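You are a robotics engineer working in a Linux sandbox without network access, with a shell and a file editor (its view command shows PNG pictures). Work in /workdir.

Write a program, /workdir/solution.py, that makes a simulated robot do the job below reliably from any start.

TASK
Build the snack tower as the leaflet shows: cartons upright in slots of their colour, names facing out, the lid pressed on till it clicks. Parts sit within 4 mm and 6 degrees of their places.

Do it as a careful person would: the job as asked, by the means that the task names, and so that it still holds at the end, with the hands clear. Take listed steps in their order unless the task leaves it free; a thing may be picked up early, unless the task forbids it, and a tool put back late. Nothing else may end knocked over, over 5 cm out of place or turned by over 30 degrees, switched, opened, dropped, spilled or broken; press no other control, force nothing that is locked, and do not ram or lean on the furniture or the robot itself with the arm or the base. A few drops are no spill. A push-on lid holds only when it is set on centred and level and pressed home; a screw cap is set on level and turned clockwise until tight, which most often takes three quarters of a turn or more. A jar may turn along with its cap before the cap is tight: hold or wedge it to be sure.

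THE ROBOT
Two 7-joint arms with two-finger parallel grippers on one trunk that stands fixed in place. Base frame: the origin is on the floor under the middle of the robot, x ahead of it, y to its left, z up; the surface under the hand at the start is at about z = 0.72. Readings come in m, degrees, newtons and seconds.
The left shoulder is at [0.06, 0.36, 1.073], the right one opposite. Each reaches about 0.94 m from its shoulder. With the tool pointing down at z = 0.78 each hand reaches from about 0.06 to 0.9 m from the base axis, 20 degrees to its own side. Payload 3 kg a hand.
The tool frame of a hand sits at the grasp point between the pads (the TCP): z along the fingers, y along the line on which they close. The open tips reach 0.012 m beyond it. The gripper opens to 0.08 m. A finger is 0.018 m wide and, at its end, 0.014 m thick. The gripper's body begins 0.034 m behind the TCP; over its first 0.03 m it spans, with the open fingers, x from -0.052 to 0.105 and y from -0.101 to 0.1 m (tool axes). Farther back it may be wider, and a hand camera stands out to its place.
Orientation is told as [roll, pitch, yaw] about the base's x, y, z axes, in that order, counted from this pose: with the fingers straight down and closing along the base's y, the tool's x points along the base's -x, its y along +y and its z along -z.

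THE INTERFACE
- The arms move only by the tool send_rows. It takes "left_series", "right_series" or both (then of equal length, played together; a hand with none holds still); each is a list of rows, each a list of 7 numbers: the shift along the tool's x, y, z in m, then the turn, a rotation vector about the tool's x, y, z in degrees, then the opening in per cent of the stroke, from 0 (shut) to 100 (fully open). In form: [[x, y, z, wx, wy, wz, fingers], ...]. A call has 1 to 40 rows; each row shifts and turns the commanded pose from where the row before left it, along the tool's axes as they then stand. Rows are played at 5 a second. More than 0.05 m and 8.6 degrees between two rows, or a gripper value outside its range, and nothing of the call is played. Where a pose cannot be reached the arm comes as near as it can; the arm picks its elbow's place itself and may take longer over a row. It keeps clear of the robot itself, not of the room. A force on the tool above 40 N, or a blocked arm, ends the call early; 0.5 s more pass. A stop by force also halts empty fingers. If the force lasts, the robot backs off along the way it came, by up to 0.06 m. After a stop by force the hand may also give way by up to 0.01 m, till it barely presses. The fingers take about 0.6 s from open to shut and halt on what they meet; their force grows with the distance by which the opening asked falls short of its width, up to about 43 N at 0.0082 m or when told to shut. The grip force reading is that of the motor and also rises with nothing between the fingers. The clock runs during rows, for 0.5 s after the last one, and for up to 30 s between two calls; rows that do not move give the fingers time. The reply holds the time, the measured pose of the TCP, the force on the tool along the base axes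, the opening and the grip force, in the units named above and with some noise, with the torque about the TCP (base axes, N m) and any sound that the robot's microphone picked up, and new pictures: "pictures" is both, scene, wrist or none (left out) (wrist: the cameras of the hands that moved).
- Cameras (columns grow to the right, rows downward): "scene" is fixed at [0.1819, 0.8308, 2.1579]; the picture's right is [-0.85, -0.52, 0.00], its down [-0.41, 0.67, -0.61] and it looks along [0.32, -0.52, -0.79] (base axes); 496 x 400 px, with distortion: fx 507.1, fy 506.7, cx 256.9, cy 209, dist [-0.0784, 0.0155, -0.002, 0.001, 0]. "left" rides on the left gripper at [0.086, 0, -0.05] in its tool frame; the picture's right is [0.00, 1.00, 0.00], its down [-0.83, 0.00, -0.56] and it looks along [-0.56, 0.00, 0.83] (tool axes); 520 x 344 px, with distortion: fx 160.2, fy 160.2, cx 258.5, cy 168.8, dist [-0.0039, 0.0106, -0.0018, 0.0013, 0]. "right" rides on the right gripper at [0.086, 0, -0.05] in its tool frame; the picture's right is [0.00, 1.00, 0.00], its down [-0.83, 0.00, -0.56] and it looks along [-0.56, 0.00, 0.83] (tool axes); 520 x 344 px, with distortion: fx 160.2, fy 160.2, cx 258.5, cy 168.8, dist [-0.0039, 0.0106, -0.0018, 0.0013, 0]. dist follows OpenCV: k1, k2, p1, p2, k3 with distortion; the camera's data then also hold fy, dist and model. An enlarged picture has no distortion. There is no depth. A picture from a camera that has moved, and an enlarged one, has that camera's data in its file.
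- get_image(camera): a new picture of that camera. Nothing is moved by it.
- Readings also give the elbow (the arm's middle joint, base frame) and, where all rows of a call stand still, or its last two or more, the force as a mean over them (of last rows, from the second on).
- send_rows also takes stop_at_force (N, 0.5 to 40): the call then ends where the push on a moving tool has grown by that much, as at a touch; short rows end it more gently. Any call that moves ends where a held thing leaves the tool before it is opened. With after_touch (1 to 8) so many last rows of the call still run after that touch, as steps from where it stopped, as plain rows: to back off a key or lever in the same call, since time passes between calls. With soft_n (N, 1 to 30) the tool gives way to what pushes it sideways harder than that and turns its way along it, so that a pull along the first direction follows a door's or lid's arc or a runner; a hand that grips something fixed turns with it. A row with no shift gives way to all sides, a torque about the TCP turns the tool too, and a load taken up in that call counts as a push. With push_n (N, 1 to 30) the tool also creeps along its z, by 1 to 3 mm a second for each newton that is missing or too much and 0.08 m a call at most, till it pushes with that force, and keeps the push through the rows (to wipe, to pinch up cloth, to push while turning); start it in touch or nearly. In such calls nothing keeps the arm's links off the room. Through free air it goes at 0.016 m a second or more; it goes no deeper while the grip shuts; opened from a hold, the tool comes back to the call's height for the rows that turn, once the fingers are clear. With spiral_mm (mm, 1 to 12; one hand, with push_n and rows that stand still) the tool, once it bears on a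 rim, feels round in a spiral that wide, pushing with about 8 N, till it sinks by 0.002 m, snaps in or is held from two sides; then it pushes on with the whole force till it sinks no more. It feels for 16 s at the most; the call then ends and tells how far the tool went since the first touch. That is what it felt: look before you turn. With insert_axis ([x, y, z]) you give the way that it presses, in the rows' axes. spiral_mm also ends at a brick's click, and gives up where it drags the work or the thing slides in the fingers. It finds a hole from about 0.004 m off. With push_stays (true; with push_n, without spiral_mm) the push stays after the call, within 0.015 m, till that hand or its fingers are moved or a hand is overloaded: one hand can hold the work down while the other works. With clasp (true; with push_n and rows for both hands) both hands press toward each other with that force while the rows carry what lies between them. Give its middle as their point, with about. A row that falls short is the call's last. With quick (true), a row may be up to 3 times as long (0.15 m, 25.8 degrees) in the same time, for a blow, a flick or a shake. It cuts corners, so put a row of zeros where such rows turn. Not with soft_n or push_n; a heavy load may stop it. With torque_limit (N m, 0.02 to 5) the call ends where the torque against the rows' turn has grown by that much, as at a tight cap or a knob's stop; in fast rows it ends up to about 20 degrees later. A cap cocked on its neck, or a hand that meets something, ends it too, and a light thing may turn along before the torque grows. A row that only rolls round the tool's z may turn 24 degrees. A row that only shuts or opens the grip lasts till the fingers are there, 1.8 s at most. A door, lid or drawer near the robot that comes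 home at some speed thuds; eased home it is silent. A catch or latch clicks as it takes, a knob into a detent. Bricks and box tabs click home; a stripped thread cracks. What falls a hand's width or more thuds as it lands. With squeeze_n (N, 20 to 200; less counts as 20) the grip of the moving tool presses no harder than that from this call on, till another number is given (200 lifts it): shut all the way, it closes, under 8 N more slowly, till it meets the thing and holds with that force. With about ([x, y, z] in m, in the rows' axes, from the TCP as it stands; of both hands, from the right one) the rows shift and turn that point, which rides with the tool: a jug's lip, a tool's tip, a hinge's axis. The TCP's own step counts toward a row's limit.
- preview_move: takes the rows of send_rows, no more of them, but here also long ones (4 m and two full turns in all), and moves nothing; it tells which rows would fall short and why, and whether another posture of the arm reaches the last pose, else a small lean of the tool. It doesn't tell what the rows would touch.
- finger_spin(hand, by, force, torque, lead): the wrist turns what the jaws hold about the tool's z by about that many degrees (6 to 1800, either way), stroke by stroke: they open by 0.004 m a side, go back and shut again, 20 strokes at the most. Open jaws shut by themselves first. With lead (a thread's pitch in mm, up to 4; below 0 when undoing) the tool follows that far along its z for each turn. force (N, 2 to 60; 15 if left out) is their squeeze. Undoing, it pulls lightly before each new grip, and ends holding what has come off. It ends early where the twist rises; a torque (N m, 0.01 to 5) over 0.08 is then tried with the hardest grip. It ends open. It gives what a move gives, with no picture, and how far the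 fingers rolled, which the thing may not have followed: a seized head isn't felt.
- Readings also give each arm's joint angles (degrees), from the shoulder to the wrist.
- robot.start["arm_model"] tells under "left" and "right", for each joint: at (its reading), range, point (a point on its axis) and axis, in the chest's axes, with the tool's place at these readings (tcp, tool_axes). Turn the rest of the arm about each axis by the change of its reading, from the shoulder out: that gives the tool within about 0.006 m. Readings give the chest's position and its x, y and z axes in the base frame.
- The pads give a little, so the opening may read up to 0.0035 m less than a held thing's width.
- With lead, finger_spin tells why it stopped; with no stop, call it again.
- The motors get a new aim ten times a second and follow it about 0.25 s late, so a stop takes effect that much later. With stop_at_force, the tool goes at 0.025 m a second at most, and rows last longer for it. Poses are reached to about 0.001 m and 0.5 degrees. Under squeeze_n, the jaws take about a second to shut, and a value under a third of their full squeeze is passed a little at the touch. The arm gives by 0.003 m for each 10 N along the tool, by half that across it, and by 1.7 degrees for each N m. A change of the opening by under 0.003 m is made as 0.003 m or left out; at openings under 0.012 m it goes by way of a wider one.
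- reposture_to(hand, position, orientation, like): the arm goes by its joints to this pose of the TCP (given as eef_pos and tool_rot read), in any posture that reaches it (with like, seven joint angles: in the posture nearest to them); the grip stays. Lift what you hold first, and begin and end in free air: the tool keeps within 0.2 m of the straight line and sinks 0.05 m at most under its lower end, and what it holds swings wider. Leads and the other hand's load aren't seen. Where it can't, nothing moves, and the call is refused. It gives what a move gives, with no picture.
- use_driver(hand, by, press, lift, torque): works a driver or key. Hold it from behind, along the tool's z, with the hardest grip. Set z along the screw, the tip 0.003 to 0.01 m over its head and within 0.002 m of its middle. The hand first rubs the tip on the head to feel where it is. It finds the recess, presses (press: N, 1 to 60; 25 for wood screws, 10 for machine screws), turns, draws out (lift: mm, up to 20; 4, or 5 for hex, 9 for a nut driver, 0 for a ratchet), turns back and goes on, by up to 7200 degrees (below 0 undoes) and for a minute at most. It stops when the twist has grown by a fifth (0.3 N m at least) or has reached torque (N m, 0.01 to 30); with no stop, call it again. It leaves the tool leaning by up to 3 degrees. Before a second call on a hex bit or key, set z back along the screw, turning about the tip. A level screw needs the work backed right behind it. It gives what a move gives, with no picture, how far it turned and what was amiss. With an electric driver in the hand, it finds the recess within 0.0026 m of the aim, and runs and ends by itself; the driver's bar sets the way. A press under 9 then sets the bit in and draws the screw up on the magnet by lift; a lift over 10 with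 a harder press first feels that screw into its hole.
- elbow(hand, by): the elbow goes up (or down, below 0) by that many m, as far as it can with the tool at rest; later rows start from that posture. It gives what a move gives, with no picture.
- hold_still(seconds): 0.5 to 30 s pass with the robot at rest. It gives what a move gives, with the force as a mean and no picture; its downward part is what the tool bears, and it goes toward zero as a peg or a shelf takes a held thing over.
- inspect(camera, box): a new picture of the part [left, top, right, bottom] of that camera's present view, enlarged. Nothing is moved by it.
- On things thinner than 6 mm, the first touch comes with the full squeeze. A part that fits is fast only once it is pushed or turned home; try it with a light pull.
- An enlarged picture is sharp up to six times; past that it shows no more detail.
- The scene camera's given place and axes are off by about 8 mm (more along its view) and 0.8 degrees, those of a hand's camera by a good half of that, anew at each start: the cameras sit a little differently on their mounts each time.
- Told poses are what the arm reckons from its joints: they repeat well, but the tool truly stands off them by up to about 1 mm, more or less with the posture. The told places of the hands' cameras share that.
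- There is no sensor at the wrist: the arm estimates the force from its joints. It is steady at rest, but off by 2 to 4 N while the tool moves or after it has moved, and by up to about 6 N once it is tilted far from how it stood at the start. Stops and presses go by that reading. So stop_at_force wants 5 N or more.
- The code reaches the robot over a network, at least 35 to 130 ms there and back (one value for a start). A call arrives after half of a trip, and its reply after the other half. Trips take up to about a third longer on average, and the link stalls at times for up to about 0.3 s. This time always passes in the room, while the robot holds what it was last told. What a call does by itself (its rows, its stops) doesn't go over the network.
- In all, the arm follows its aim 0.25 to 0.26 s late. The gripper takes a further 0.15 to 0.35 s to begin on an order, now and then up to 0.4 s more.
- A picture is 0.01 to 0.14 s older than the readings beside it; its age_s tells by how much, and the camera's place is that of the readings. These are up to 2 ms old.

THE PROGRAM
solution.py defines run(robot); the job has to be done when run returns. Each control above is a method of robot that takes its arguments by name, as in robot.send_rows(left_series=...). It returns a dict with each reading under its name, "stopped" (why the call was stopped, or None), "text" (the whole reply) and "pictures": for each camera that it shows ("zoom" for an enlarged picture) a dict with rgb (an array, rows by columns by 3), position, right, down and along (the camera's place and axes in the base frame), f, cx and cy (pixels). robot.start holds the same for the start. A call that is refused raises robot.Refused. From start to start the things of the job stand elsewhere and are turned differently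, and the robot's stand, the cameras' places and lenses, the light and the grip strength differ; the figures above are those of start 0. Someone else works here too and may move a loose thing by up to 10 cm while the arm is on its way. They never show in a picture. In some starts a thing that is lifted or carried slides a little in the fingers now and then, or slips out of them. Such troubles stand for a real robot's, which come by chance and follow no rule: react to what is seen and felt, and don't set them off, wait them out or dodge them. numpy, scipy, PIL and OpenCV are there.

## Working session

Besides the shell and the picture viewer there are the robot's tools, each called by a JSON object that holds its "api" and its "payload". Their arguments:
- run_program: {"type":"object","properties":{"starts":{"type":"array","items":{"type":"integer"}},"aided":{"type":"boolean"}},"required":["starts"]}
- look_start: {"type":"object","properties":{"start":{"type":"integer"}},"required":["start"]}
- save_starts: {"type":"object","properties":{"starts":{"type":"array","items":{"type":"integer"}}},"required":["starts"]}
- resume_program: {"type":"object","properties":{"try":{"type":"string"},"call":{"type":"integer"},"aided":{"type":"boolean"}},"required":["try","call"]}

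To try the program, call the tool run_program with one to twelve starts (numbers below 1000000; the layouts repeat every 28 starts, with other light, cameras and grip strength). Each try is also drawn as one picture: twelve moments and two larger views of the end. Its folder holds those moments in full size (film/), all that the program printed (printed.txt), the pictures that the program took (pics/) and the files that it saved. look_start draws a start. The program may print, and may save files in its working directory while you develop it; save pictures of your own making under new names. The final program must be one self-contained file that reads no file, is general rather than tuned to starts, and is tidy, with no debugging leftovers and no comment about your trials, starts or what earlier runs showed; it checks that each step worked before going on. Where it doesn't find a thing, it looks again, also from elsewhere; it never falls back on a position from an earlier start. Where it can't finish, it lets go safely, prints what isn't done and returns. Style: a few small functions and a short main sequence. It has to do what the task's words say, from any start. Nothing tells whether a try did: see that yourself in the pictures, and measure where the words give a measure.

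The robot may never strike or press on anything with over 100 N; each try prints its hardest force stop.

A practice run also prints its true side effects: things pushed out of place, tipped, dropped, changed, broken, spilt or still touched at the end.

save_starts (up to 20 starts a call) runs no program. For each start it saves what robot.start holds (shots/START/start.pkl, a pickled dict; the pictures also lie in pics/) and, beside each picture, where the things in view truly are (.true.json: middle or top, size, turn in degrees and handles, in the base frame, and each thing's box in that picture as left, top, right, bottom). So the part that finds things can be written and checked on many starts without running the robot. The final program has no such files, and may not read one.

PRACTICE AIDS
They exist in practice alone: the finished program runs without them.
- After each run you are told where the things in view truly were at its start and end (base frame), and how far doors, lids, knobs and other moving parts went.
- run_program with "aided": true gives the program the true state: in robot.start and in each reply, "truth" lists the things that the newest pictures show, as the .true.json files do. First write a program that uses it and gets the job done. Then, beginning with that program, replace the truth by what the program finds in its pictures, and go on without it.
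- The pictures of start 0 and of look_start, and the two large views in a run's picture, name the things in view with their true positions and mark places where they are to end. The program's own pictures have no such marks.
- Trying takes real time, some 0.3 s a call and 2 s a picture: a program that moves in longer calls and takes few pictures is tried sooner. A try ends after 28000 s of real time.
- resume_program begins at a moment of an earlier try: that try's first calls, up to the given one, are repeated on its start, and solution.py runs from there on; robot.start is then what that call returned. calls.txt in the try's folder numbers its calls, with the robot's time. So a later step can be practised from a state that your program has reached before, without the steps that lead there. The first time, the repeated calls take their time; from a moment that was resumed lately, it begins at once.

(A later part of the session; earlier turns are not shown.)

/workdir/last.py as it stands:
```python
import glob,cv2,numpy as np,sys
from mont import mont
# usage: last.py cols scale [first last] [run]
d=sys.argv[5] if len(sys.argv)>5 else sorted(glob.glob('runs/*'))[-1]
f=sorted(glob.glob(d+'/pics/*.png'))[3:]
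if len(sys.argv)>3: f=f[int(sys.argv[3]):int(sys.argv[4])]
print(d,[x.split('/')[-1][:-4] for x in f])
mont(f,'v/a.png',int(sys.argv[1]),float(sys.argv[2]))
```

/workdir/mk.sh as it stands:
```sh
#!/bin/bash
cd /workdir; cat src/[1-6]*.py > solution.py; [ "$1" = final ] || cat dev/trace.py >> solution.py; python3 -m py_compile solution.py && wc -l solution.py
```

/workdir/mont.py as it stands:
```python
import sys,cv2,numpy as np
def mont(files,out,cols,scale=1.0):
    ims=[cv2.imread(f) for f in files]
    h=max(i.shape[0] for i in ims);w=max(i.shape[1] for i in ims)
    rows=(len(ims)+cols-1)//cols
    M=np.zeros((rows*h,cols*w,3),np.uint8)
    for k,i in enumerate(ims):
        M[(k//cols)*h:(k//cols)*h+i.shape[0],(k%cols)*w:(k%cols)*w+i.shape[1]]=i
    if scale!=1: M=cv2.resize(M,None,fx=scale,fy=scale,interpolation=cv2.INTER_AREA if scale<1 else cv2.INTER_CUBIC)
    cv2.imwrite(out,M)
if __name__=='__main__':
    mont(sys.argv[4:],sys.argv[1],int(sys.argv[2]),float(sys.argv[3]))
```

{"api": "run_program", "payload": {"starts": [298,299,300,301,302,303,304,305,306,307,308,309]}}

```text
start 298: the program ran to its end; ended at 771 s after 353 calls; force stops 0; side effects: none; picture: runs/076_start298/film.png
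truly, at the start (base frame, m): large round tier middle [0.796, 0.03, 0.731], turned -90.0 degrees; yellow wafer carton middle [0.789, 0.246, 0.764], turned 109.0 degrees; green cracker carton middle [0.634, 0.003, 0.764], turned -94.0 degrees; yellow wafer carton middle [0.698, 0.19, 0.764], turned 34.0 degrees; green cracker carton middle [0.603, 0.251, 0.764], turned 178.0 degrees; yellow wafer carton middle [0.637, 0.092, 0.764], turned -78.0 degrees; green cracker carton middle [0.575, 0.181, 0.764], turned -6.0 degrees; gold square column middle [0.71, 0.277, 0.771], turned -57.0 degrees; small round tier middle [0.767, -0.259, 0.762], turned 97.0 degrees; purple sweet carton middle [0.583, 0.124, 0.755], turned 95.0 degrees; purple sweet carton middle [0.579, -0.227, 0.755], turned -101.0 degrees; purple sweet carton middle [0.875, -0.106, 0.755], turned 158.0 degrees; purple sweet carton middle [0.776, -0.111, 0.755], turned 99.0 degrees; pink thank-you topper middle [0.676, -0.245, 0.78], turned -90.0 degrees; round lid with gold knob middle [0.616, -0.108, 0.738], turned -91.0 degrees; banknote on a skewer middle [0.652, -0.4, 0.849], turned -90.0 degrees
truly, at the end (base frame, m): large round tier middle [0.739, 0.006, 0.731], turned -54.0 degrees; yellow wafer carton middle [0.739, 0.076, 0.77], turned -174.0 degrees; green cracker carton middle [0.687, 0.037, 0.77], turned -114.0 degrees; yellow wafer carton middle [0.805, -0.015, 0.77], turned 67.0 degrees; green cracker carton middle [0.753, -0.054, 0.77], turned 7.0 degrees; yellow wafer carton middle [0.693, -0.028, 0.77], turned -53.0 degrees; green cracker carton middle [0.799, 0.049, 0.77], turned 126.0 degrees; gold square column middle [0.746, 0.011, 0.777], turned -144.0 degrees; small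 round tier middle [0.746, 0.011, 0.858], turned 35.0 degrees; purple sweet carton middle [0.714, -0.012, 0.857], turned -55.0 degrees; purple sweet carton middle [0.778, 0.032, 0.857], turned 125.0 degrees; purple sweet carton middle [0.768, -0.022, 0.857], turned 35.0 degrees; purple sweet carton middle [0.724, 0.042, 0.857], turned -145.0 degrees; pink thank-you topper middle [0.746, 0.01, 0.96], turned -34.0 degrees; round lid with gold knob middle [0.746, 0.011, 0.912], turned -149.0 degrees; banknote on a skewer middle [0.592, -0.445, 0.849], turned -90.0 degrees
Looking again: stopped in row 4 (right hand): the held thing left the tool; the commanded pose is now the measured one
The tower is built.

start 299: the program ran to its end; ended at 555 s after 299 calls; force stops 0; side effects: none; picture: runs/076_start299/film.png
truly, at the start (base frame, m): large round tier middle [0.751, -0.134, 0.731], turned -93.0 degrees; yellow wafer carton middle [0.654, 0.044, 0.764], turned 77.0 degrees; green cracker carton middle [0.634, 0.132, 0.764], turned -36.0 degrees; yellow wafer carton middle [0.728, 0.179, 0.764], turned 150.0 degrees; green cracker carton middle [0.561, 0.084, 0.764], turned -5.0 degrees; yellow wafer carton middle [0.742, 0.107, 0.764], turned 146.0 degrees; green cracker carton middle [0.702, 0.016, 0.764], turned 82.0 degrees; gold square column middle [0.839, 0.029, 0.771], turned -88.0 degrees; small round tier middle [0.773, -0.428, 0.762], turned 175.0 degrees; purple sweet carton middle [0.537, -0.138, 0.755], turned -170.0 degrees; purple sweet carton middle [0.665, -0.411, 0.755], turned 105.0 degrees; purple sweet carton middle [0.507, -0.392, 0.755], turned -66.0 degrees; purple sweet carton middle [0.582, -0.474,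 0.755], turned -25.0 degrees; pink thank-you topper middle [0.626, -0.395, 0.78], turned -90.0 degrees; round lid with gold knob middle [0.55, -0.267, 0.738], turned 162.0 degrees; banknote on a skewer middle [0.602, -0.55, 0.849], turned -90.0 degrees
truly, at the end (base frame, m): large round tier middle [0.751, -0.134, 0.731], turned -93.0 degrees; yellow wafer carton middle [0.79, -0.192, 0.77], turned 27.0 degrees; green cracker carton middle [0.724, -0.189, 0.77], turned -32.0 degrees; yellow wafer carton middle [0.695, -0.131, 0.77], turned -92.0 degrees; green cracker carton middle [0.729, -0.076, 0.77], turned -152.0 degrees; yellow wafer carton middle [0.794, -0.079, 0.77], turned 148.0 degrees; green cracker carton middle [0.823, -0.137, 0.77], turned 88.0 degrees; gold square column middle [0.759, -0.134, 0.777], turned -3.0 degrees; small round tier middle [0.759, -0.134, 0.858], turned 87.0 degrees; purple sweet carton middle [0.72, -0.132, 0.857], turned -93.0 degrees; purple sweet carton middle [0.756, -0.173, 0.857], turned -3.0 degrees; pink thank-you topper middle [0.76, -0.135, 0.96], turned -93.0 degrees; round lid with gold knob middle [0.759, -0.134, 0.912], turned 112.0 degrees; banknote on a skewer middle [0.542, -0.595, 0.849], turned -90.0 degrees; banknote on a skewer middle [0.602, -0.55, 0.849], turned -90.0 degrees; banknote on a skewer middle [0.662, -0.595, 0.849], turned -90.0 degrees
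The tower is built.

start 300: the program ran to its end; ended at 557 s after 291 calls; force stops 0; side effects: none; picture: runs/076_start300/film.png
truly, at the start (base frame, m): large round tier middle [0.696, -0.07, 0.731], turned -90.0 degrees; yellow wafer carton middle [0.545, 0.079, 0.764], turned 174.0 degrees; green cracker carton middle [0.452, 0.077, 0.764], turned 85.0 degrees; yellow wafer carton middle [0.717, 0.107, 0.764], turned -20.0 degrees; green cracker carton middle [0.513, -0.025, 0.764], turned -74.0 degrees; yellow wafer carton middle [0.593, 0.159, 0.764], turned 160.0 degrees; green cracker carton middle [0.438, 0.17, 0.764], turned -80.0 degrees; gold square column middle [0.505, 0.193, 0.771], turned -139.0 degrees; small round tier middle [0.698, -0.368, 0.762], turned -81.0 degrees; purple sweet carton middle [0.526, -0.315, 0.755], turned -165.0 degrees; purple sweet carton middle [0.463, -0.372, 0.755], turned -73.0 degrees; purple sweet carton middle [0.543, -0.085, 0.755], turned 30.0 degrees; purple sweet carton middle [0.531, -0.379, 0.755], turned -108.0 degrees; pink thank-you topper middle [0.576, -0.345, 0.78], turned -90.0 degrees; round lid with gold knob middle [0.547, -0.233, 0.738], turned -90.0 degrees; banknote on a skewer middle [0.552, -0.5, 0.849], turned -90.0 degrees
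truly, at the end (base frame, m): large round tier middle [0.696, -0.07, 0.731], turned -90.0 degrees; yellow wafer carton middle [0.737, -0.126, 0.77], turned 30.0 degrees; green cracker carton middle [0.769, -0.07, 0.77], turned 90.0 degrees; yellow wafer carton middle [0.639, -0.069, 0.77], turned -90.0 degrees; green cracker carton middle [0.673, -0.014, 0.77], turned -150.0 degrees; yellow wafer carton middle [0.737, -0.013, 0.77], turned 150.0 degrees; green cracker carton middle [0.673, -0.126, 0.77], turned -30.0 degrees; gold square column middle [0.705, -0.07, 0.777], turned 90.0 degrees; small round tier middle [0.704, -0.07, 0.858], turned -178.0 degrees; purple sweet carton middle [0.704, -0.032, 0.857], turned -178.0 degrees; purple sweet carton middle [0.665, -0.071, 0.857], turned -88.0 degrees; purple sweet carton middle [0.744, -0.07, 0.857], turned 92.0 degrees; purple sweet carton middle [0.706, -0.109, 0.857], turned 2.0 degrees; pink thank-you topper middle [0.704, -0.071, 0.96], turned -88.0 degrees; round lid with gold knob middle [0.704, -0.07, 0.912], turned -179.0 degrees; banknote on a skewer middle [0.492, -0.545, 0.849], turned -90.0 degrees
The tower is built.

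start 301: the program ran to its end; ended at 601 s after 298 calls; force stops 0; side effects: none; picture: runs/076_start301/film.png
truly, at the start (base frame, m): large round tier middle [0.796, -0.07, 0.731], turned -90.0 degrees; yellow wafer carton middle [0.597, 0.003, 0.764], turned -164.0 degrees; green cracker carton middle [0.646, 0.182, 0.764], turned 167.0 degrees; yellow wafer carton middle [0.801, 0.086, 0.764], turned 24.0 degrees; green cracker carton middle [0.569, 0.14, 0.764], turned 75.0 degrees; yellow wafer carton middle [0.742, 0.15, 0.764], turned 120.0 degrees; green cracker carton middle [0.563, -0.116, 0.764], turned 124.0 degrees; gold square column middle [0.597, 0.071, 0.771], turned 138.0 degrees; small round tier middle [0.824, -0.269, 0.762], turned -22.0 degrees; purple sweet carton middle [0.718, -0.34, 0.755], turned 96.0 degrees; purple sweet carton middle [0.632, -0.372, 0.755], turned 137.0 degrees; purple sweet carton middle [0.564, -0.293, 0.755], turned 42.0 degrees; purple sweet carton middle [0.593, -0.179, 0.755], turned -103.0 degrees; pink thank-you topper middle [0.676, -0.346, 0.78], turned -90.0 degrees; round lid with gold knob middle [0.675, -0.22, 0.738], turned -90.0 degrees; banknote on a skewer middle [0.652, -0.5, 0.849], turned -90.0 degrees
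truly, at the end (base frame, m): large round tier middle [0.737, -0.07, 0.731], turned -90.0 degrees; yellow wafer carton middle [0.778, -0.127, 0.77], turned 30.0 degrees; green cracker carton middle [0.713, -0.014, 0.77], turned -150.0 degrees; yellow wafer carton middle [0.682, -0.07, 0.77], turned -90.0 degrees; green cracker carton middle [0.713, -0.127, 0.77], turned -30.0 degrees; yellow wafer carton middle [0.778, -0.013, 0.77], turned 150.0 degrees; green cracker carton middle [0.811, -0.07, 0.77], turned 89.0 degrees; gold square column middle [0.746, -0.07, 0.777], turned 0.0 degrees; small round tier middle [0.746, -0.071, 0.858], turned 179.0 degrees; purple sweet carton middle [0.707, -0.07, 0.857], turned -91.0 degrees; purple sweet carton middle [0.784, -0.071, 0.857], turned 89.0 degrees; purple sweet carton middle [0.745, -0.11, 0.857], turned -1.0 degrees; purple sweet carton middle [0.746, -0.031, 0.857], turned 179.0 degrees; pink thank-you topper middle [0.747, -0.071, 0.96], turned -89.0 degrees; round lid with gold knob middle [0.746, -0.071, 0.912], turned 177.0 degrees; banknote on a skewer middle [0.592, -0.545, 0.849], turned -90.0 degrees
The tower is built.

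start 302: the program ran to its end; ended at 672 s after 337 calls; force stops 0; side effects: none; picture: runs/076_start302/film.png
truly, at the start (base frame, m): large round tier middle [0.696, 0.03, 0.731], turned -90.0 degrees; yellow wafer carton middle [0.47, -0.061, 0.764], turned 114.0 degrees; green cracker carton middle [0.498, 0.153, 0.764], turned 75.0 degrees; yellow wafer carton middle [0.684, 0.171, 0.764], turned 170.0 degrees; green cracker carton middle [0.532, 0.008, 0.764], turned -31.0 degrees; yellow wafer carton middle [0.683, 0.282, 0.764], turned -114.0 degrees; green cracker carton middle [0.435, 0.076, 0.764], turned -65.0 degrees; gold square column middle [0.538, 0.216, 0.771], turned 84.0 degrees; small round tier middle [0.725, -0.238, 0.762], turned -95.0 degrees; purple sweet carton middle [0.455, -0.219, 0.755], turned 153.0 degrees; purple sweet carton middle [0.712, -0.14, 0.755], turned -16.0 degrees; purple sweet carton middle [0.555, 0.071, 0.755], turned -119.0 degrees; purple sweet carton middle [0.459, -0.282, 0.755], turned -71.0 degrees; pink thank-you topper middle [0.576, -0.246, 0.78], turned -90.0 degrees; round lid with gold knob middle [0.575, -0.12, 0.738], turned -90.0 degrees; banknote on a skewer middle [0.672, -0.4, 0.849], turned -90.0 degrees
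truly, at the end (base frame, m): large round tier middle [0.696, 0.03, 0.731], turned -90.0 degrees; yellow wafer carton middle [0.738, -0.027, 0.77], turned 30.0 degrees; green cracker carton middle [0.672, -0.027, 0.77], turned -30.0 degrees; yellow wafer carton middle [0.639, 0.03, 0.77], turned -91.0 degrees; green cracker carton middle [0.771, 0.03, 0.77], turned 90.0 degrees; yellow wafer carton middle [0.738, 0.087, 0.77], turned 150.0 degrees; green cracker carton middle [0.672, 0.086, 0.77], turned -150.0 degrees; gold square column middle [0.705, 0.03, 0.777], turned 90.0 degrees; small round tier middle [0.705, 0.03, 0.858], turned 90.0 degrees; purple sweet carton middle [0.745, 0.03, 0.857], turned 90.0 degrees; purple sweet carton middle [0.705, -0.009, 0.857], turned 0.0 degrees; purple sweet carton middle [0.706, 0.069, 0.857], turned 179.0 degrees; purple sweet carton middle [0.666, 0.03, 0.857], turned -90.0 degrees; pink thank-you topper middle [0.704, 0.029, 0.96], turned -91.0 degrees; round lid with gold knob middle [0.705, 0.03, 0.912], turned 178.0 degrees; banknote on a skewer middle [0.492, -0.445, 0.849], turned -90.0 degrees
Looking again: the small tier is not where it was
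The tower is built.

start 303: the program ran to its end; ended at 721 s after 356 calls; force stops 0; side effects: none; picture: runs/076_start303/film.png
truly, at the start (base frame, m): large round tier middle [0.795, 0.049, 0.731], turned -90.0 degrees; yellow wafer carton middle [0.744, 0.186, 0.764], turned 179.0 degrees; green cracker carton middle [0.788, 0.231, 0.764], turned -174.0 degrees; yellow wafer carton middle [0.589, 0.036, 0.764], turned 141.0 degrees; green cracker carton middle [0.766, 0.292, 0.764], turned 148.0 degrees; yellow wafer carton middle [0.673, 0.187, 0.764], turned -40.0 degrees; green cracker carton middle [0.575, 0.29, 0.764], turned 79.0 degrees; gold square column middle [0.685, 0.253, 0.771], turned -175.0 degrees; small round tier middle [0.821, -0.182, 0.762], turned -82.0 degrees; purple sweet carton middle [0.65, 0.037, 0.755], turned 93.0 degrees; purple sweet carton middle [0.597, -0.322, 0.755], turned 170.0 degrees; purple sweet carton middle [0.845, -0.326, 0.755], turned -44.0 degrees; purple sweet carton middle [0.579, -0.032, 0.755], turned 177.0 degrees; pink thank-you topper middle [0.676, -0.246, 0.78], turned -90.0 degrees; round lid with gold knob middle [0.677, -0.122, 0.738], turned -92.0 degrees; banknote on a skewer middle [0.652, -0.4, 0.849], turned -90.0 degrees
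truly, at the end (base frame, m): large round tier middle [0.766, 0.053, 0.731], turned -125.0 degrees; yellow wafer carton middle [0.833, 0.076, 0.77], turned 115.0 degrees; green cracker carton middle [0.715, 0.021, 0.77], turned -63.0 degrees; yellow wafer carton middle [0.768, -0.017, 0.77], turned -4.0 degrees; green cracker carton middle [0.779, 0.114, 0.77], turned 175.0 degrees; yellow wafer carton middle [0.721, 0.085, 0.77], turned -125.0 degrees; green cracker carton middle [0.827, 0.011, 0.77], turned 56.0 degrees; gold square column middle [0.774, 0.048, 0.777], turned -35.0 degrees; small round tier middle [0.774, 0.048, 0.858], turned -127.0 degrees; purple sweet carton middle [0.751, 0.016, 0.857], turned -36.0 degrees; purple sweet carton middle [0.742, 0.071, 0.857], turned -127.0 degrees; purple sweet carton middle [0.805, 0.025, 0.857], turned 53.0 degrees; purple sweet carton middle [0.797, 0.079, 0.857], turned 144.0 degrees; pink thank-you topper middle [0.775, 0.048, 0.96], turned -127.0 degrees; round lid with gold knob middle [0.774, 0.048, 0.912], turned -87.0 degrees; banknote on a skewer middle [0.592, -0.445, 0.849], turned -90.0 degrees
The tower is built.

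start 304: the program ran to its end; ended at 642 s after 311 calls; force stops 0; side effects: none; picture: runs/076_start304/film.png
truly, at the start (base frame, m): large round tier middle [0.731, 0.056, 0.731], turned -88.0 degrees; yellow wafer carton middle [0.848, 0.196, 0.764], turned 140.0 degrees; green cracker carton middle [0.567, 0.008, 0.764], turned 79.0 degrees; yellow wafer carton middle [0.604, 0.249, 0.764], turned 21.0 degrees; green cracker carton middle [0.538, 0.203, 0.764], turned 95.0 degrees; yellow wafer carton middle [0.68, 0.287, 0.764], turned -56.0 degrees; green cracker carton middle [0.762, 0.253, 0.764], turned 110.0 degrees; gold square column middle [0.788, 0.325, 0.771], turned -156.0 degrees; small round tier middle [0.725, -0.261, 0.762], turned -8.0 degrees; purple sweet carton middle [0.791, -0.079, 0.755], turned -169.0 degrees; purple sweet carton middle [0.557, -0.192, 0.755], turned 28.0 degrees; purple sweet carton middle [0.546, 0.077, 0.755], turned 104.0 degrees; purple sweet carton middle [0.526, -0.338, 0.755], turned -26.0 degrees; pink thank-you topper middle [0.626, -0.246, 0.78], turned -90.0 degrees; round lid with gold knob middle [0.552, -0.102, 0.738], turned -93.0 degrees; banknote on a skewer middle [0.602, -0.4, 0.849], turned -90.0 degrees
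truly, at the end (base frame, m): large round tier middle [0.731, 0.056, 0.731], turned -88.0 degrees; yellow wafer carton middle [0.771, 0.115, 0.77], turned 152.0 degrees; green cracker carton middle [0.706, 0.111, 0.77], turned -148.0 degrees; yellow wafer carton middle [0.774, 0.001, 0.77], turned 30.0 degrees; green cracker carton middle [0.709, -0.002, 0.77], turned -27.0 degrees; yellow wafer carton middle [0.674, 0.055, 0.77], turned -87.0 degrees; green cracker carton middle [0.806, 0.058, 0.77], turned 91.0 degrees; gold square column middle [0.74, 0.056, 0.777], turned 92.0 degrees; small round tier middle [0.739, 0.056, 0.858], turned 90.0 degrees; purple sweet carton middle [0.701, 0.056, 0.857], turned -90.0 degrees; purple sweet carton middle [0.778, 0.056, 0.857], turned 90.0 degrees; purple sweet carton middle [0.739, 0.017, 0.857], turned 0.0 degrees; pink thank-you topper middle [0.74, 0.057, 0.96], turned -87.0 degrees; round lid with gold knob middle [0.739, 0.056, 0.912], turned -141.0 degrees; banknote on a skewer middle [0.542, -0.445, 0.849], turned -90.0 degrees; banknote on a skewer middle [0.602, -0.4, 0.849], turned -90.0 degrees
The tower is built.

start 305: the program ran to its end; ended at 936 s after 438 calls; force stops 1, the hardest at 40 N; side effects: none; picture: runs/076_start305/film.png
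truly, at the start (base frame, m): large round tier middle [0.675, 0.038, 0.731], turned -86.0 degrees; yellow wafer carton middle [0.725, 0.273, 0.764], turned -12.0 degrees; green cracker carton middle [0.511, 0.193, 0.764], turned 73.0 degrees; yellow wafer carton middle [0.676, 0.19, 0.764], turned -31.0 degrees; green cracker carton middle [0.51, 0.273, 0.764], turned -167.0 degrees; yellow wafer carton middle [0.429, 0.256, 0.764], turned -80.0 degrees; green cracker carton middle [0.596, 0.204, 0.764], turned 115.0 degrees; gold square column middle [0.477, 0.0, 0.771], turned 20.0 degrees; small round tier middle [0.664, -0.286, 0.762], turned -4.0 degrees; purple sweet carton middle [0.522, 0.12, 0.755], turned -26.0 degrees; purple sweet carton middle [0.497, 0.064, 0.755], turned -73.0 degrees; purple sweet carton middle [0.549, -0.319, 0.755], turned -34.0 degrees; purple sweet carton middle [0.466, -0.275, 0.755], turned -152.0 degrees; pink thank-you topper middle [0.576, -0.245, 0.78], turned -90.0 degrees; round lid with gold knob middle [0.524, -0.135, 0.738], turned -84.0 degrees; banknote on a skewer middle [0.552, -0.4, 0.849], turned -90.0 degrees
truly, at the end (base frame, m): large round tier middle [0.675, 0.038, 0.731], turned -86.0 degrees; yellow wafer carton middle [0.719, -0.015, 0.77], turned 34.0 degrees; green cracker carton middle [0.654, -0.02, 0.77], turned -26.0 degrees; yellow wafer carton middle [0.619, 0.035, 0.77], turned -86.0 degrees; green cracker carton middle [0.647, 0.093, 0.77], turned -146.0 degrees; green cracker carton middle [0.749, 0.043, 0.77], turned 93.0 degrees; gold square column middle [0.684, 0.039, 0.777], turned 3.0 degrees; small round tier middle [0.684, 0.038, 0.858], turned -87.0 degrees; purple sweet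 carton middle [0.723, 0.04, 0.857], turned 93.0 degrees; purple sweet carton middle [0.687, -0.001, 0.857], turned 3.0 degrees; purple sweet carton middle [0.645, 0.036, 0.857], turned -87.0 degrees; pink thank-you topper middle [0.684, 0.04, 0.96], turned -86.0 degrees; round lid with gold knob middle [0.684, 0.038, 0.912], turned -133.0 degrees; banknote on a skewer middle [0.492, -0.445, 0.849], turned -90.0 degrees; banknote on a skewer middle [0.552, -0.4, 0.849], turned -90.0 degrees; banknote on a skewer middle [0.612, -0.445, 0.849], turned -90.0 degrees
Looking again: stopped in row 5 (left hand): the held thing left the tool; the commanded pose is now the measured one
Looking again: the purple is not where it was
Looking again: stopped in row 4 (right hand): the held thing left the tool; the commanded pose is now the measured one
The tower is built.

start 306: the program ran to its end; ended at 614 s after 315 calls; force stops 0; side effects: none; picture: runs/076_start306/film.png
truly, at the start (base frame, m): large round tier middle [0.767, 0.038, 0.731], turned -88.0 degrees; yellow wafer carton middle [0.588, 0.229, 0.764], turned -23.0 degrees; green cracker carton middle [0.75, 0.28, 0.764], turned -52.0 degrees; yellow wafer carton middle [0.505, 0.301, 0.764], turned -57.0 degrees; green cracker carton middle [0.546, 0.054, 0.764], turned 169.0 degrees; yellow wafer carton middle [0.612, 0.318, 0.764], turned -20.0 degrees; green cracker carton middle [0.495, 0.143, 0.764], turned -60.0 degrees; gold square column middle [0.684, 0.18, 0.771], turned -42.0 degrees; small round tier middle [0.765, -0.267, 0.762], turned 168.0 degrees; purple sweet carton middle [0.628, -0.001, 0.755], turned 87.0 degrees; purple sweet carton middle [0.54,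 -0.128, 0.755], turned -118.0 degrees; purple sweet carton middle [0.549, -0.229, 0.755], turned 121.0 degrees; purple sweet carton middle [0.525, -0.299, 0.755], turned 159.0 degrees; pink thank-you topper middle [0.626, -0.245, 0.78], turned -90.0 degrees; round lid with gold knob middle [0.625, -0.12, 0.738], turned -90.0 degrees; banknote on a skewer middle [0.602, -0.4, 0.849], turned -90.0 degrees
truly, at the end (base frame, m): large round tier middle [0.738, 0.078, 0.731], turned -88.0 degrees; yellow wafer carton middle [0.781, 0.024, 0.77], turned 33.0 degrees; green cracker carton middle [0.716, 0.02, 0.77], turned -28.0 degrees; yellow wafer carton middle [0.682, 0.076, 0.77], turned -87.0 degrees; green cracker carton middle [0.711, 0.133, 0.77], turned -148.0 degrees; yellow wafer carton middle [0.777, 0.136, 0.77], turned 152.0 degrees; green cracker carton middle [0.811, 0.081, 0.77], turned 92.0 degrees; gold square column middle [0.747, 0.078, 0.777], turned -178.0 degrees; small round tier middle [0.747, 0.078, 0.858], turned -89.0 degrees; purple sweet carton middle [0.748, 0.039, 0.857], turned 1.0 degrees; purple sweet carton middle [0.786, 0.079, 0.857], turned 91.0 degrees; purple sweet carton middle [0.745, 0.117, 0.857], turned -179.0 degrees; purple sweet carton middle [0.708, 0.077, 0.857], turned -89.0 degrees; pink thank-you topper middle [0.746, 0.077, 0.96], turned -88.0 degrees; round lid with gold knob middle [0.747, 0.078, 0.912], turned 179.0 degrees; banknote on a skewer middle [0.542, -0.445, 0.849], turned -90.0 degrees
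The tower is built.

start 307: the program ran to its end; ended at 659 s after 317 calls; force stops 0; side effects: none; picture: runs/076_start307/film.png
truly, at the start (base frame, m): large round tier middle [0.808, -0.109, 0.731], turned -94.0 degrees; yellow wafer carton middle [0.551, -0.277, 0.764], turned -65.0 degrees; green cracker carton middle [0.606, 0.144, 0.764], turned -20.0 degrees; yellow wafer carton middle [0.852, 0.041, 0.764], turned -142.0 degrees; green cracker carton middle [0.625, -0.176, 0.764], turned -40.0 degrees; yellow wafer carton middle [0.544, -0.187, 0.764], turned -140.0 degrees; green cracker carton middle [0.761, 0.136, 0.764], turned 62.0 degrees; gold square column middle [0.671, 0.096, 0.771], turned 76.0 degrees; small round tier middle [0.823, -0.373, 0.762], turned -108.0 degrees; purple sweet carton middle [0.829, 0.111, 0.755], turned -81.0 degrees; purple sweet carton middle [0.585, -0.38, 0.755], turned -111.0 degrees; purple sweet carton middle [0.724, 0.03, 0.755], turned 67.0 degrees; purple sweet carton middle [0.571, -0.508, 0.755], turned 75.0 degrees; pink thank-you topper middle [0.676, -0.395, 0.78], turned -90.0 degrees; round lid with gold knob middle [0.675, -0.27, 0.738], turned -90.0 degrees; banknote on a skewer middle [0.652, -0.55, 0.849], turned -90.0 degrees
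truly, at the end (base frame, m): large round tier middle [0.765, -0.129, 0.731], turned -94.0 degrees; yellow wafer carton middle [0.809, -0.076, 0.77], turned 147.0 degrees; green cracker carton middle [0.838, -0.134, 0.77], turned 85.0 degrees; yellow wafer carton middle [0.801, -0.187, 0.77], turned 27.0 degrees; green cracker carton middle [0.737, -0.185, 0.77], turned -34.0 degrees; yellow wafer carton middle [0.709, -0.126, 0.77], turned -94.0 degrees; green cracker carton middle [0.743, -0.07, 0.77], turned -154.0 degrees; gold square column middle [0.773, -0.13, 0.777], turned -94.0 degrees; small round tier middle [0.773, -0.13, 0.858], turned 86.0 degrees; purple sweet carton middle [0.733, -0.127, 0.857], turned -94.0 degrees; purple sweet carton middle [0.812, -0.133, 0.857], turned 86.0 degrees; purple sweet carton middle [0.77, -0.169, 0.857], turned -4.0 degrees; purple sweet carton middle [0.776, -0.092, 0.857], turned 176.0 degrees; pink thank-you topper middle [0.771, -0.13, 0.96], turned -95.0 degrees; round lid with gold knob middle [0.773, -0.13, 0.912], turned 176.0 degrees; banknote on a skewer middle [0.597, -0.595, 0.849], turned -90.0 degrees
The tower is built.

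start 308: the program ran to its end; ended at 666 s after 347 calls; force stops 0; side effects: none; picture: runs/076_start308/film.png
truly, at the start (base frame, m): large round tier middle [0.796, -0.07, 0.731], turned -90.0 degrees; yellow wafer carton middle [0.611, -0.099, 0.764], turned -27.0 degrees; green cracker carton middle [0.803, 0.101, 0.764], turned 75.0 degrees; yellow wafer carton middle [0.573, 0.053, 0.764], turned 17.0 degrees; green cracker carton middle [0.697, 0.152, 0.764], turned -85.0 degrees; yellow wafer carton middle [0.58, 0.126, 0.764], turned 138.0 degrees; green cracker carton middle [0.889, 0.108, 0.764], turned 76.0 degrees; gold square column middle [0.624, -0.012, 0.771], turned 75.0 degrees; small round tier middle [0.835, -0.293, 0.762], turned -76.0 degrees; purple sweet carton middle [0.598, 0.221, 0.755], turned 129.0 degrees; purple sweet carton middle [0.614, -0.374, 0.755], turned -19.0 degrees; purple sweet carton middle [0.57, -0.237, 0.755], turned -124.0 degrees; purple sweet carton middle [0.724, -0.35, 0.755], turned 150.0 degrees; pink thank-you topper middle [0.676, -0.346, 0.78], turned -90.0 degrees; round lid with gold knob middle [0.684, -0.234, 0.738], turned -94.0 degrees; banknote on a skewer middle [0.652, -0.5, 0.849], turned -90.0 degrees
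truly, at the end (base frame, m): large round tier middle [0.752, -0.088, 0.731], turned -107.0 degrees; yellow wafer carton middle [0.809, -0.046, 0.77], turned 133.0 degrees; green cracker carton middle [0.746, -0.028, 0.77], turned -167.0 degrees; yellow wafer carton middle [0.698, -0.071, 0.77], turned -107.0 degrees; green cracker carton middle [0.713, -0.135, 0.77], turned -46.0 degrees; yellow wafer carton middle [0.775, -0.154, 0.77], turned 12.0 degrees; green cracker carton middle [0.824, -0.109, 0.77], turned 73.0 degrees; gold square column middle [0.76, -0.091, 0.777], turned -107.0 degrees; small round tier middle [0.76, -0.091, 0.858], turned -108.0 degrees; purple sweet carton middle [0.773, -0.054, 0.857], turned 162.0 degrees; purple sweet carton middle [0.723, -0.079, 0.857], turned -108.0 degrees; purple sweet carton middle [0.798, -0.103, 0.857], turned 72.0 degrees; purple sweet carton middle [0.748, -0.128, 0.857], turned -18.0 degrees; pink thank-you topper middle [0.76, -0.093, 0.96], turned -108.0 degrees; round lid with gold knob middle [0.76, -0.091, 0.912], turned 156.0 degrees; banknote on a skewer middle [0.592, -0.545, 0.849], turned -90.0 degrees
Looking again: the small tier is not where it was
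The tower is built.

start 309: the program ran to its end; ended at 643 s after 334 calls; force stops 0; side effects: none; picture: runs/076_start309/film.png
truly, at the start (base frame, m): large round tier middle [0.796, -0.02, 0.731], turned -90.0 degrees; yellow wafer carton middle [0.667, 0.19, 0.764], turned 92.0 degrees; green cracker carton middle [0.838, 0.265, 0.764], turned -73.0 degrees; yellow wafer carton middle [0.784, 0.208, 0.764], turned -120.0 degrees; green cracker carton middle [0.737, 0.132, 0.764], turned 175.0 degrees; yellow wafer carton middle [0.719, 0.256, 0.764], turned -145.0 degrees; green cracker carton middle [0.601, 0.002, 0.764], turned -66.0 degrees; gold square column middle [0.897, 0.137, 0.771], turned 105.0 degrees; small round tier middle [0.827, -0.316, 0.762], turned -85.0 degrees; purple sweet carton middle [0.673, -0.388, 0.755], turned 166.0 degrees; purple sweet carton middle [0.732, -0.173, 0.755], turned 62.0 degrees; purple sweet carton middle [0.647, -0.084, 0.755], turned -34.0 degrees; purple sweet carton middle [0.599, -0.347, 0.755], turned -70.0 degrees; pink thank-you topper middle [0.676, -0.295, 0.78], turned -90.0 degrees; round lid with gold knob middle [0.629, -0.177, 0.738], turned -89.0 degrees; banknote on a skewer middle [0.652, -0.45, 0.849], turned -90.0 degrees
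truly, at the end (base frame, m): large round tier middle [0.725, 0.003, 0.731], turned -126.0 degrees; yellow wafer carton middle [0.724, -0.067, 0.77], turned -7.0 degrees; green cracker carton middle [0.739, 0.063, 0.77], turned 173.0 degrees; yellow wafer carton middle [0.791, 0.024, 0.77], turned 114.0 degrees; green cracker carton middle [0.672, -0.028, 0.77], turned -67.0 degrees; yellow wafer carton middle [0.68, 0.037, 0.77], turned -126.0 degrees; green cracker carton middle [0.784, -0.041, 0.77], turned 54.0 degrees; gold square column middle [0.732, -0.002, 0.777], turned -36.0 degrees; small round tier middle [0.732, -0.002, 0.858], turned 145.0 degrees; purple sweet carton middle [0.754, 0.03, 0.857], turned 144.0 degrees; purple sweet carton middle [0.764, -0.024, 0.857], turned 55.0 degrees; purple sweet carton middle [0.7, 0.02, 0.857], turned -126.0 degrees; purple sweet carton middle [0.71, -0.034, 0.857], turned -35.0 degrees; pink thank-you topper middle [0.733, -0.002, 0.96], turned -126.0 degrees; round lid with gold knob middle [0.732, -0.002, 0.912], turned 143.0 degrees; banknote on a skewer middle [0.592, -0.495, 0.849], turned -90.0 degrees
The tower is built.
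```

```bash
cd /workdir && cat dev/last.py; ls runs/076_start305 runs/076_start305/film; grep -n -i "stop\|force" runs/076_start305/calls.txt | cut -c1-260 | head -60; head -5 runs/076_start305/calls.txt | cut -c1-300; python3 dev/last.py -12,-11,-10,-9 076_start299 076_start304 076_start305
```

```text
import sys,glob,cv2,numpy as np
rows=[]
for run in sys.argv[2:]:
    fs=sorted(glob.glob(f'/workdir/runs/{run}/pics/*zoom.png'))
    idx=[int(i) for i in sys.argv[1].split(',')]
    ims=[]
    for i in idx:
        im=cv2.imread(fs[i]);im=cv2.resize(im,(400,300));cv2.putText(im,run[4:]+' '+fs[i][-12:-9],(5,18),0,.55,(0,255,255),2);ims.append(im)
    rows.append(np.hstack(ims))
cv2.imwrite('/workdir/o.png',np.vstack(rows))
runs/076_start305:
calls.txt
film
film.png
pics
printed.txt
solution.py

runs/076_start305/film:
00_0s.png
01_29s.png
02_85s.png
03_127s.png
04_165s.png
05_204s.png
06_279s.png
07_388s.png
08_488s.png
09_607s.png
10_794s.png
11_936s.png
1 3.8 s send_rows
2 6.0 s send_rows
3 6.1 s inspect
4 8.6 s send_rows
5 8.7 s inspect
```

View /workdir/runs/076_start305/film.png

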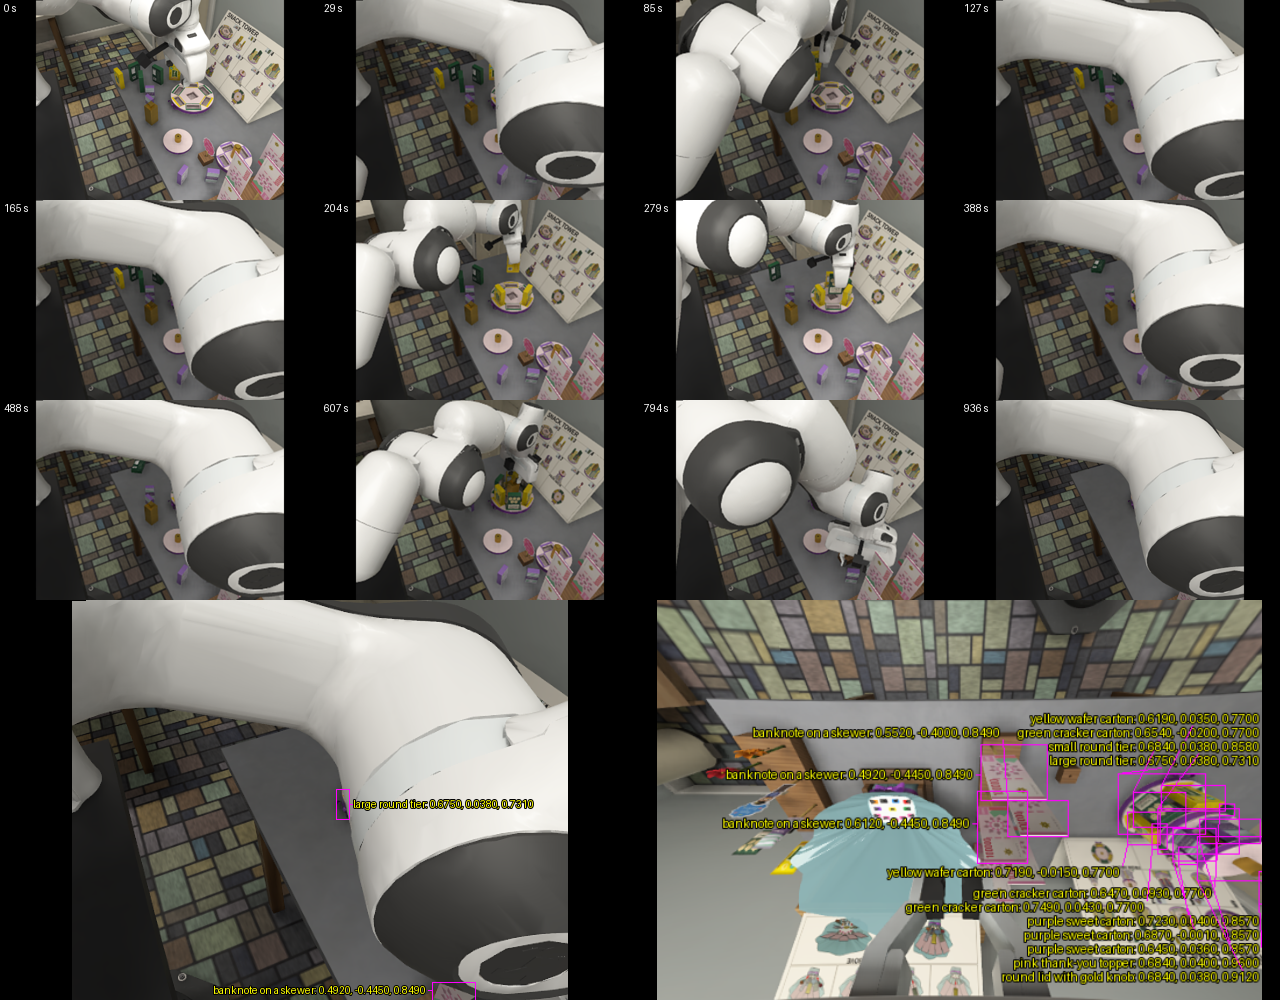

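View /workdir/o.png

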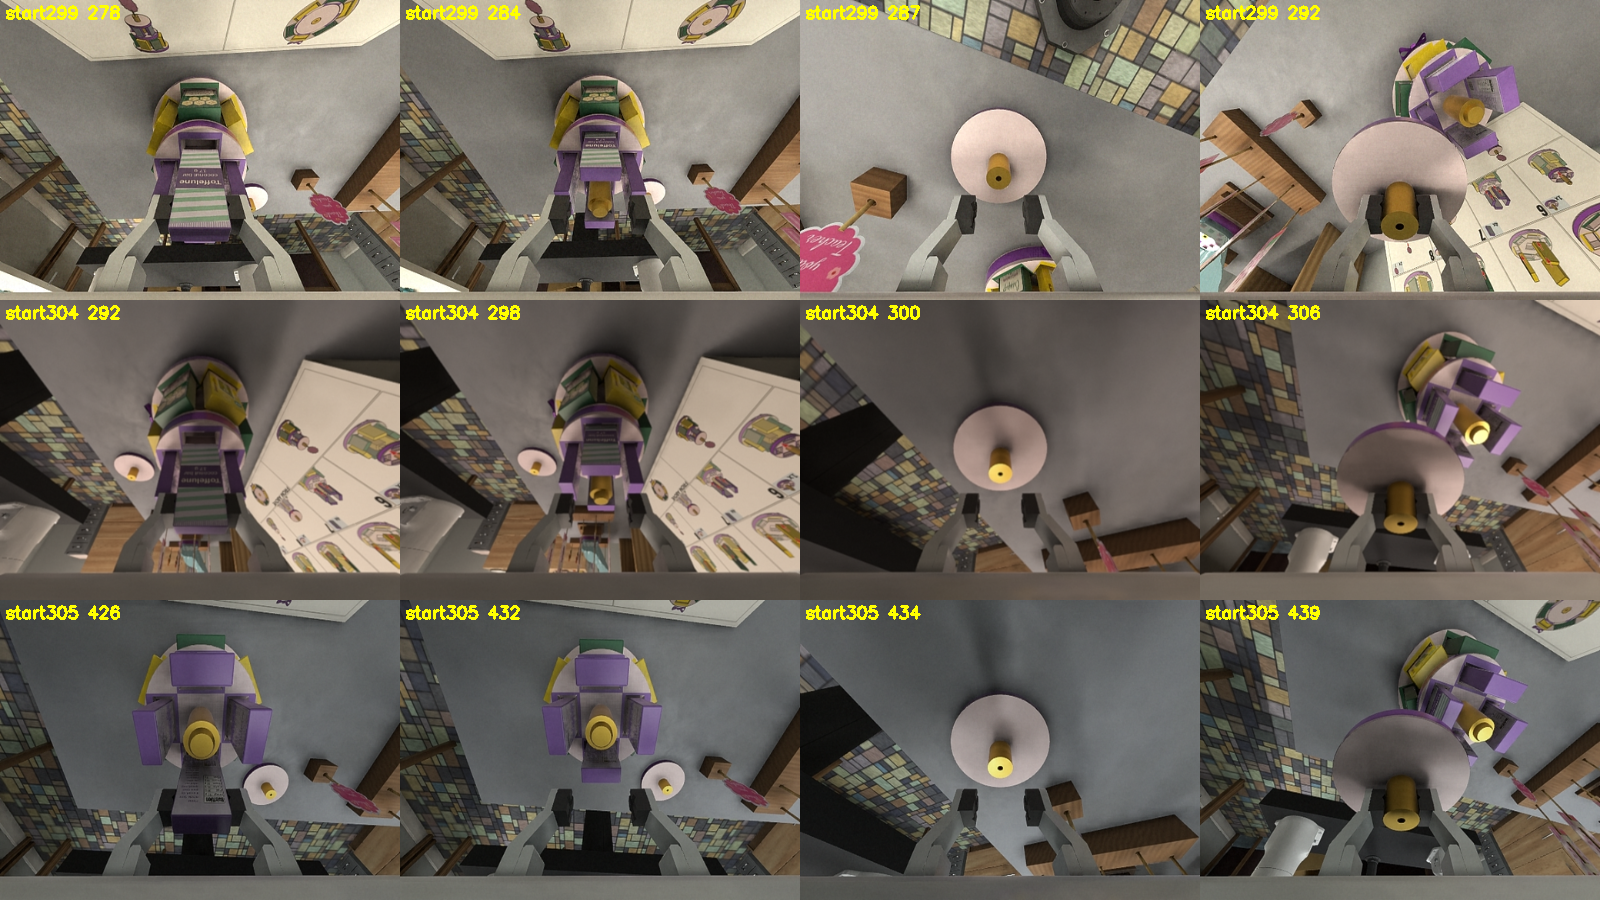

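```bash
cd /workdir && cat dev/trace.py; awk '{print $1,$2,$4,$5,$6,$7,$8,$9,$10,$11,$12}' runs/076_start305/calls.txt | awk 'NF>3' | head; ls runs/076_start305/pics | wc -l; ls runs/076_start305/pics | head -8; cat runs/076_start305/pics/010_zoom.json
```

```text
# ======== development logger
import pickle, time, traceback
_F=open('log.txt','w');_V=[];_T={};_R=[None]
_KIND={'large':'large tier','yellow':'yellow','green':'green','gold':'column','small':'small tier','purple':'purple','round':'lid','pink':'topper'}
def _log(*a): print('%6.1f'%_R[0].clock,*a,file=_F,flush=True)
def _p(P):
    t=np.degrees(np.arccos(np.clip(abs(P[2,2]),0,1)))
    return '(%.4f %.4f %.4f y%.1f t%.1f)'%(*P[:3,3],yaw_of(P),t)
def _d(a,b):
    s=inv(a)@b;return '[%.1f %.1f %.1f | %.1f %.1f %.1f]'%(*(s[:3,3]*1000),*Rotation.from_matrix(s[:3,:3]).as_rotvec(degrees=True))
class _Robot:
    def __init__(s,r): s.r=r;s.Refused=r.Refused;s.start=r.start;s.clock=0;s.truth=None;s.n=0;s.seen=[];s.pos={n:np.zeros(3) for n in SIDES}
    def __getattr__(s,k):
        def call(**kw):
            r=getattr(s.r,k)(**kw);s.clock=r.get('clock',s.clock);s.n+=1
            s.pos={n:r.get(n+'_eef_pos',s.pos[n]) for n in SIDES}
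            if r.get('truth'):
                s.truth=r['truth'];job=_T.get('job')
                for t in s.truth:
                    if t['name'].split()[0] not in _KIND: continue
                    c=np.array(t['centre']);old=[o for n,o in s.seen if n==t['name']]
                    if not old or min(np.linalg.norm(c-o) for o in old)>.004:
                        s.seen.append((t['name'],c))
                        if s.n>18 and c[2]<.79 and min(np.linalg.norm(np.array(r.get(n+'_eef_pos',s.pos[n]))-c) for n in SIDES)>.1 and (c[2]<.765 or t.get('tilt')):
                            _log('MOVED call',s.n,t['name'],t['centre'],t['yaw'],'tilt',t.get('tilt'))
            if k=='elbow': _log('    elbow',kw['hand'],r[kw['hand']+'_elbow'],r[kw['hand']+'_joint angles'])
            if k=='reposture_to': _log('REPOSTURE',kw['hand'],r['stopped'])
            if k=='send_rows':
                n='left' if 'left_series' in kw else 'right'
                if r[n+'_joint angles'][3]<34: _log('    STRETCHED',n,r[n+'_joint angles'])
                if r['stopped'] or r.get('heard') or abs(np.array(r[n+'_ft_force'])).max()>6: _log('    !call',s.n,n,'stopped:',r['stopped'],'heard:',r.get('heard'),'F',r[n+'_ft_force'],r[n+'_eef_pos'],'gap',r[n+'_finger_gap'])
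            return r
        return call
_look=Arm.look
def _look2(self,*a,**k):
    v=_look(self,*a,**k);v.n=len(_V)
    _V.append(dict(arm=self.name,rgb=v.rgb.astype(np.uint8),told=v.told,focal=v.focal,middle=v.middle,tool=self.pose(),gap=self.gap(),mount=self.mount,truth=_R[0].truth,call=_R[0].n,
        parts=[(p.kind,p.pose,p.seat) for p in _T['job'].scene.parts] if _T['job'].scene else []))
    _log('  view',v.n,'call',_R[0].n,self.name,_p(self.pose()@DOWN),'gap',self.gap(),'elb %.0f'%(1000*np.linalg.norm(posture(self.side,self.pose())[1]-self.reply[self.name+'_elbow'])),'aimerr',_d(self.aim,self.pose()));return v
Arm.look=_look2
def _err(part):
    tr=''
    if _R[0].truth and part.kind in ORDER:
        c=apply(part.pose,np.array([[0,-.009*(part.kind=='large tier'),(SHAPES[part.kind][-1][3] if part.kind!='topper' else .109)/2]]))[0]
        T=[t for t in _R[0].truth if _KIND.get(t['name'].split()[0])==part.kind]
        if T: t=min(T,key=lambda t:np.linalg.norm(t['centre']-c));tr='ERR %s yaw %.0f tilt %s/%.0f'%(((c-t['centre'])*1000).round(1),wrap(yaw_of(part.pose)-t['yaw']),t.get('tilt'),np.degrees(np.arccos(min(1,part.pose[2,2]))))
    return tr
_fit=fit
def fit(views,part,others,*a,**k):
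    before=part.pose;r=_fit(views,part,others,*a,**k);who=[f.name for f in traceback.extract_stack(limit=5)[:-1] if f.name not in('match','likeness','<listcomp>')][-1]
    if who in('find_fallen','<genexpr>') or who=='check_around' and not r<.4 or len(views)>3 and r>.65 and who in('find','confirm','update'): return r
    _log('    fit',who,part.kind,'%.2f'%r,_d(before,part.pose),_err(part));return r
_col=coloured
def coloured(views,points,colour,solids):
    r=_col(views,points,colour,solids)
    if r<.6 and len(points)==28 and len(views)<4: _log('    colour',colour,'%.2f'%r,len(views))
    return r
_ff=find_fallen
def find_fallen(views,kind,*a):
    r=_ff(views,kind,*a);_log('FALLEN',kind,*[_p(p.pose)+_err(p) for p in r]);return r
_ct=contrasts
def contrasts(views,part,*a):
    r=_ct(views,part,*a)
    if len(views)==1: _log('    contrasts',part.kind,r.round(2))
    return r
def _wrap(name):
    f=getattr(Job,name)
    def g(self,*a,**k):
        _T['job']=self;m=[x for x in a if isinstance(x,Move) and x.part]
        _log(name,*(['%s cost %.1f side %d tilt %.0f w%.0f'%(m[0].part.kind,m[0].cost,m[0].grip.side,np.degrees(np.arccos(min(1,-m[0].grip.hold[2,2]))),m[0].grip.width*1000),_p(m[0].part.pose),'->',m[0].seat,_p(m[0].end)] if m and name in('take','slide_tier','drag') else []),'call',_R[0].n)
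        try: return f(self,*a,**k)
        except (Surprise,Stuck) as e:
            if not getattr(e,'told',0): e.told=1;_log('RAISED',type(e).__name__,e)
            raise
    setattr(Job,name,g)
for _n in 'first_survey survey take drag slide_tier put_in put_down study stand_up press empty_hands withdraw'.split(): _wrap(_n)
_ml=Job.measure_load
def _ml2(self,arm,*a,**k):
    h=arm.hold;v=_ml(self,arm,*a,**k);part=arm.load;P=arm.pose()@inv(arm.hold)
    _log('    hold change',_d(inv(h),inv(arm.hold)),_err(Part(part.kind,P)));return v
Job.measure_load=_ml2
_run=run
def run(robot):
    _R[0]=_Robot(robot);t=time.time()
    try: _run(_R[0])
    except Exception: _log(traceback.format_exc());print(traceback.format_exc()[-600:])
    print('real %.0fs cpu %.0fs views %d'%(time.time()-t,time.process_time(),len(_V)))
    for v in _V: v['rgb']=cv2.imencode('.jpg',v['rgb'],[1,97,cv2.IMWRITE_JPEG_SAMPLING_FACTOR,cv2.IMWRITE_JPEG_SAMPLING_FACTOR_444])[1]
    pickle.dump(dict(views=_V,grey={a.name:a.grey for a in _T['job'].arms.values()},mount={a.name:a.mount for a in _T['job'].arms.values()}),open('log.pkl','wb'))
230
000_left.json
000_left.png
000_right.json
000_right.png
000_scene.json
000_scene.png
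004_zoom.json
004_zoom.pngcat: runs/076_start305/pics/010_zoom.json: No such file or directory
```

```bash
cd /workdir && ./mk.sh
```

```text
1713 solution.py
```

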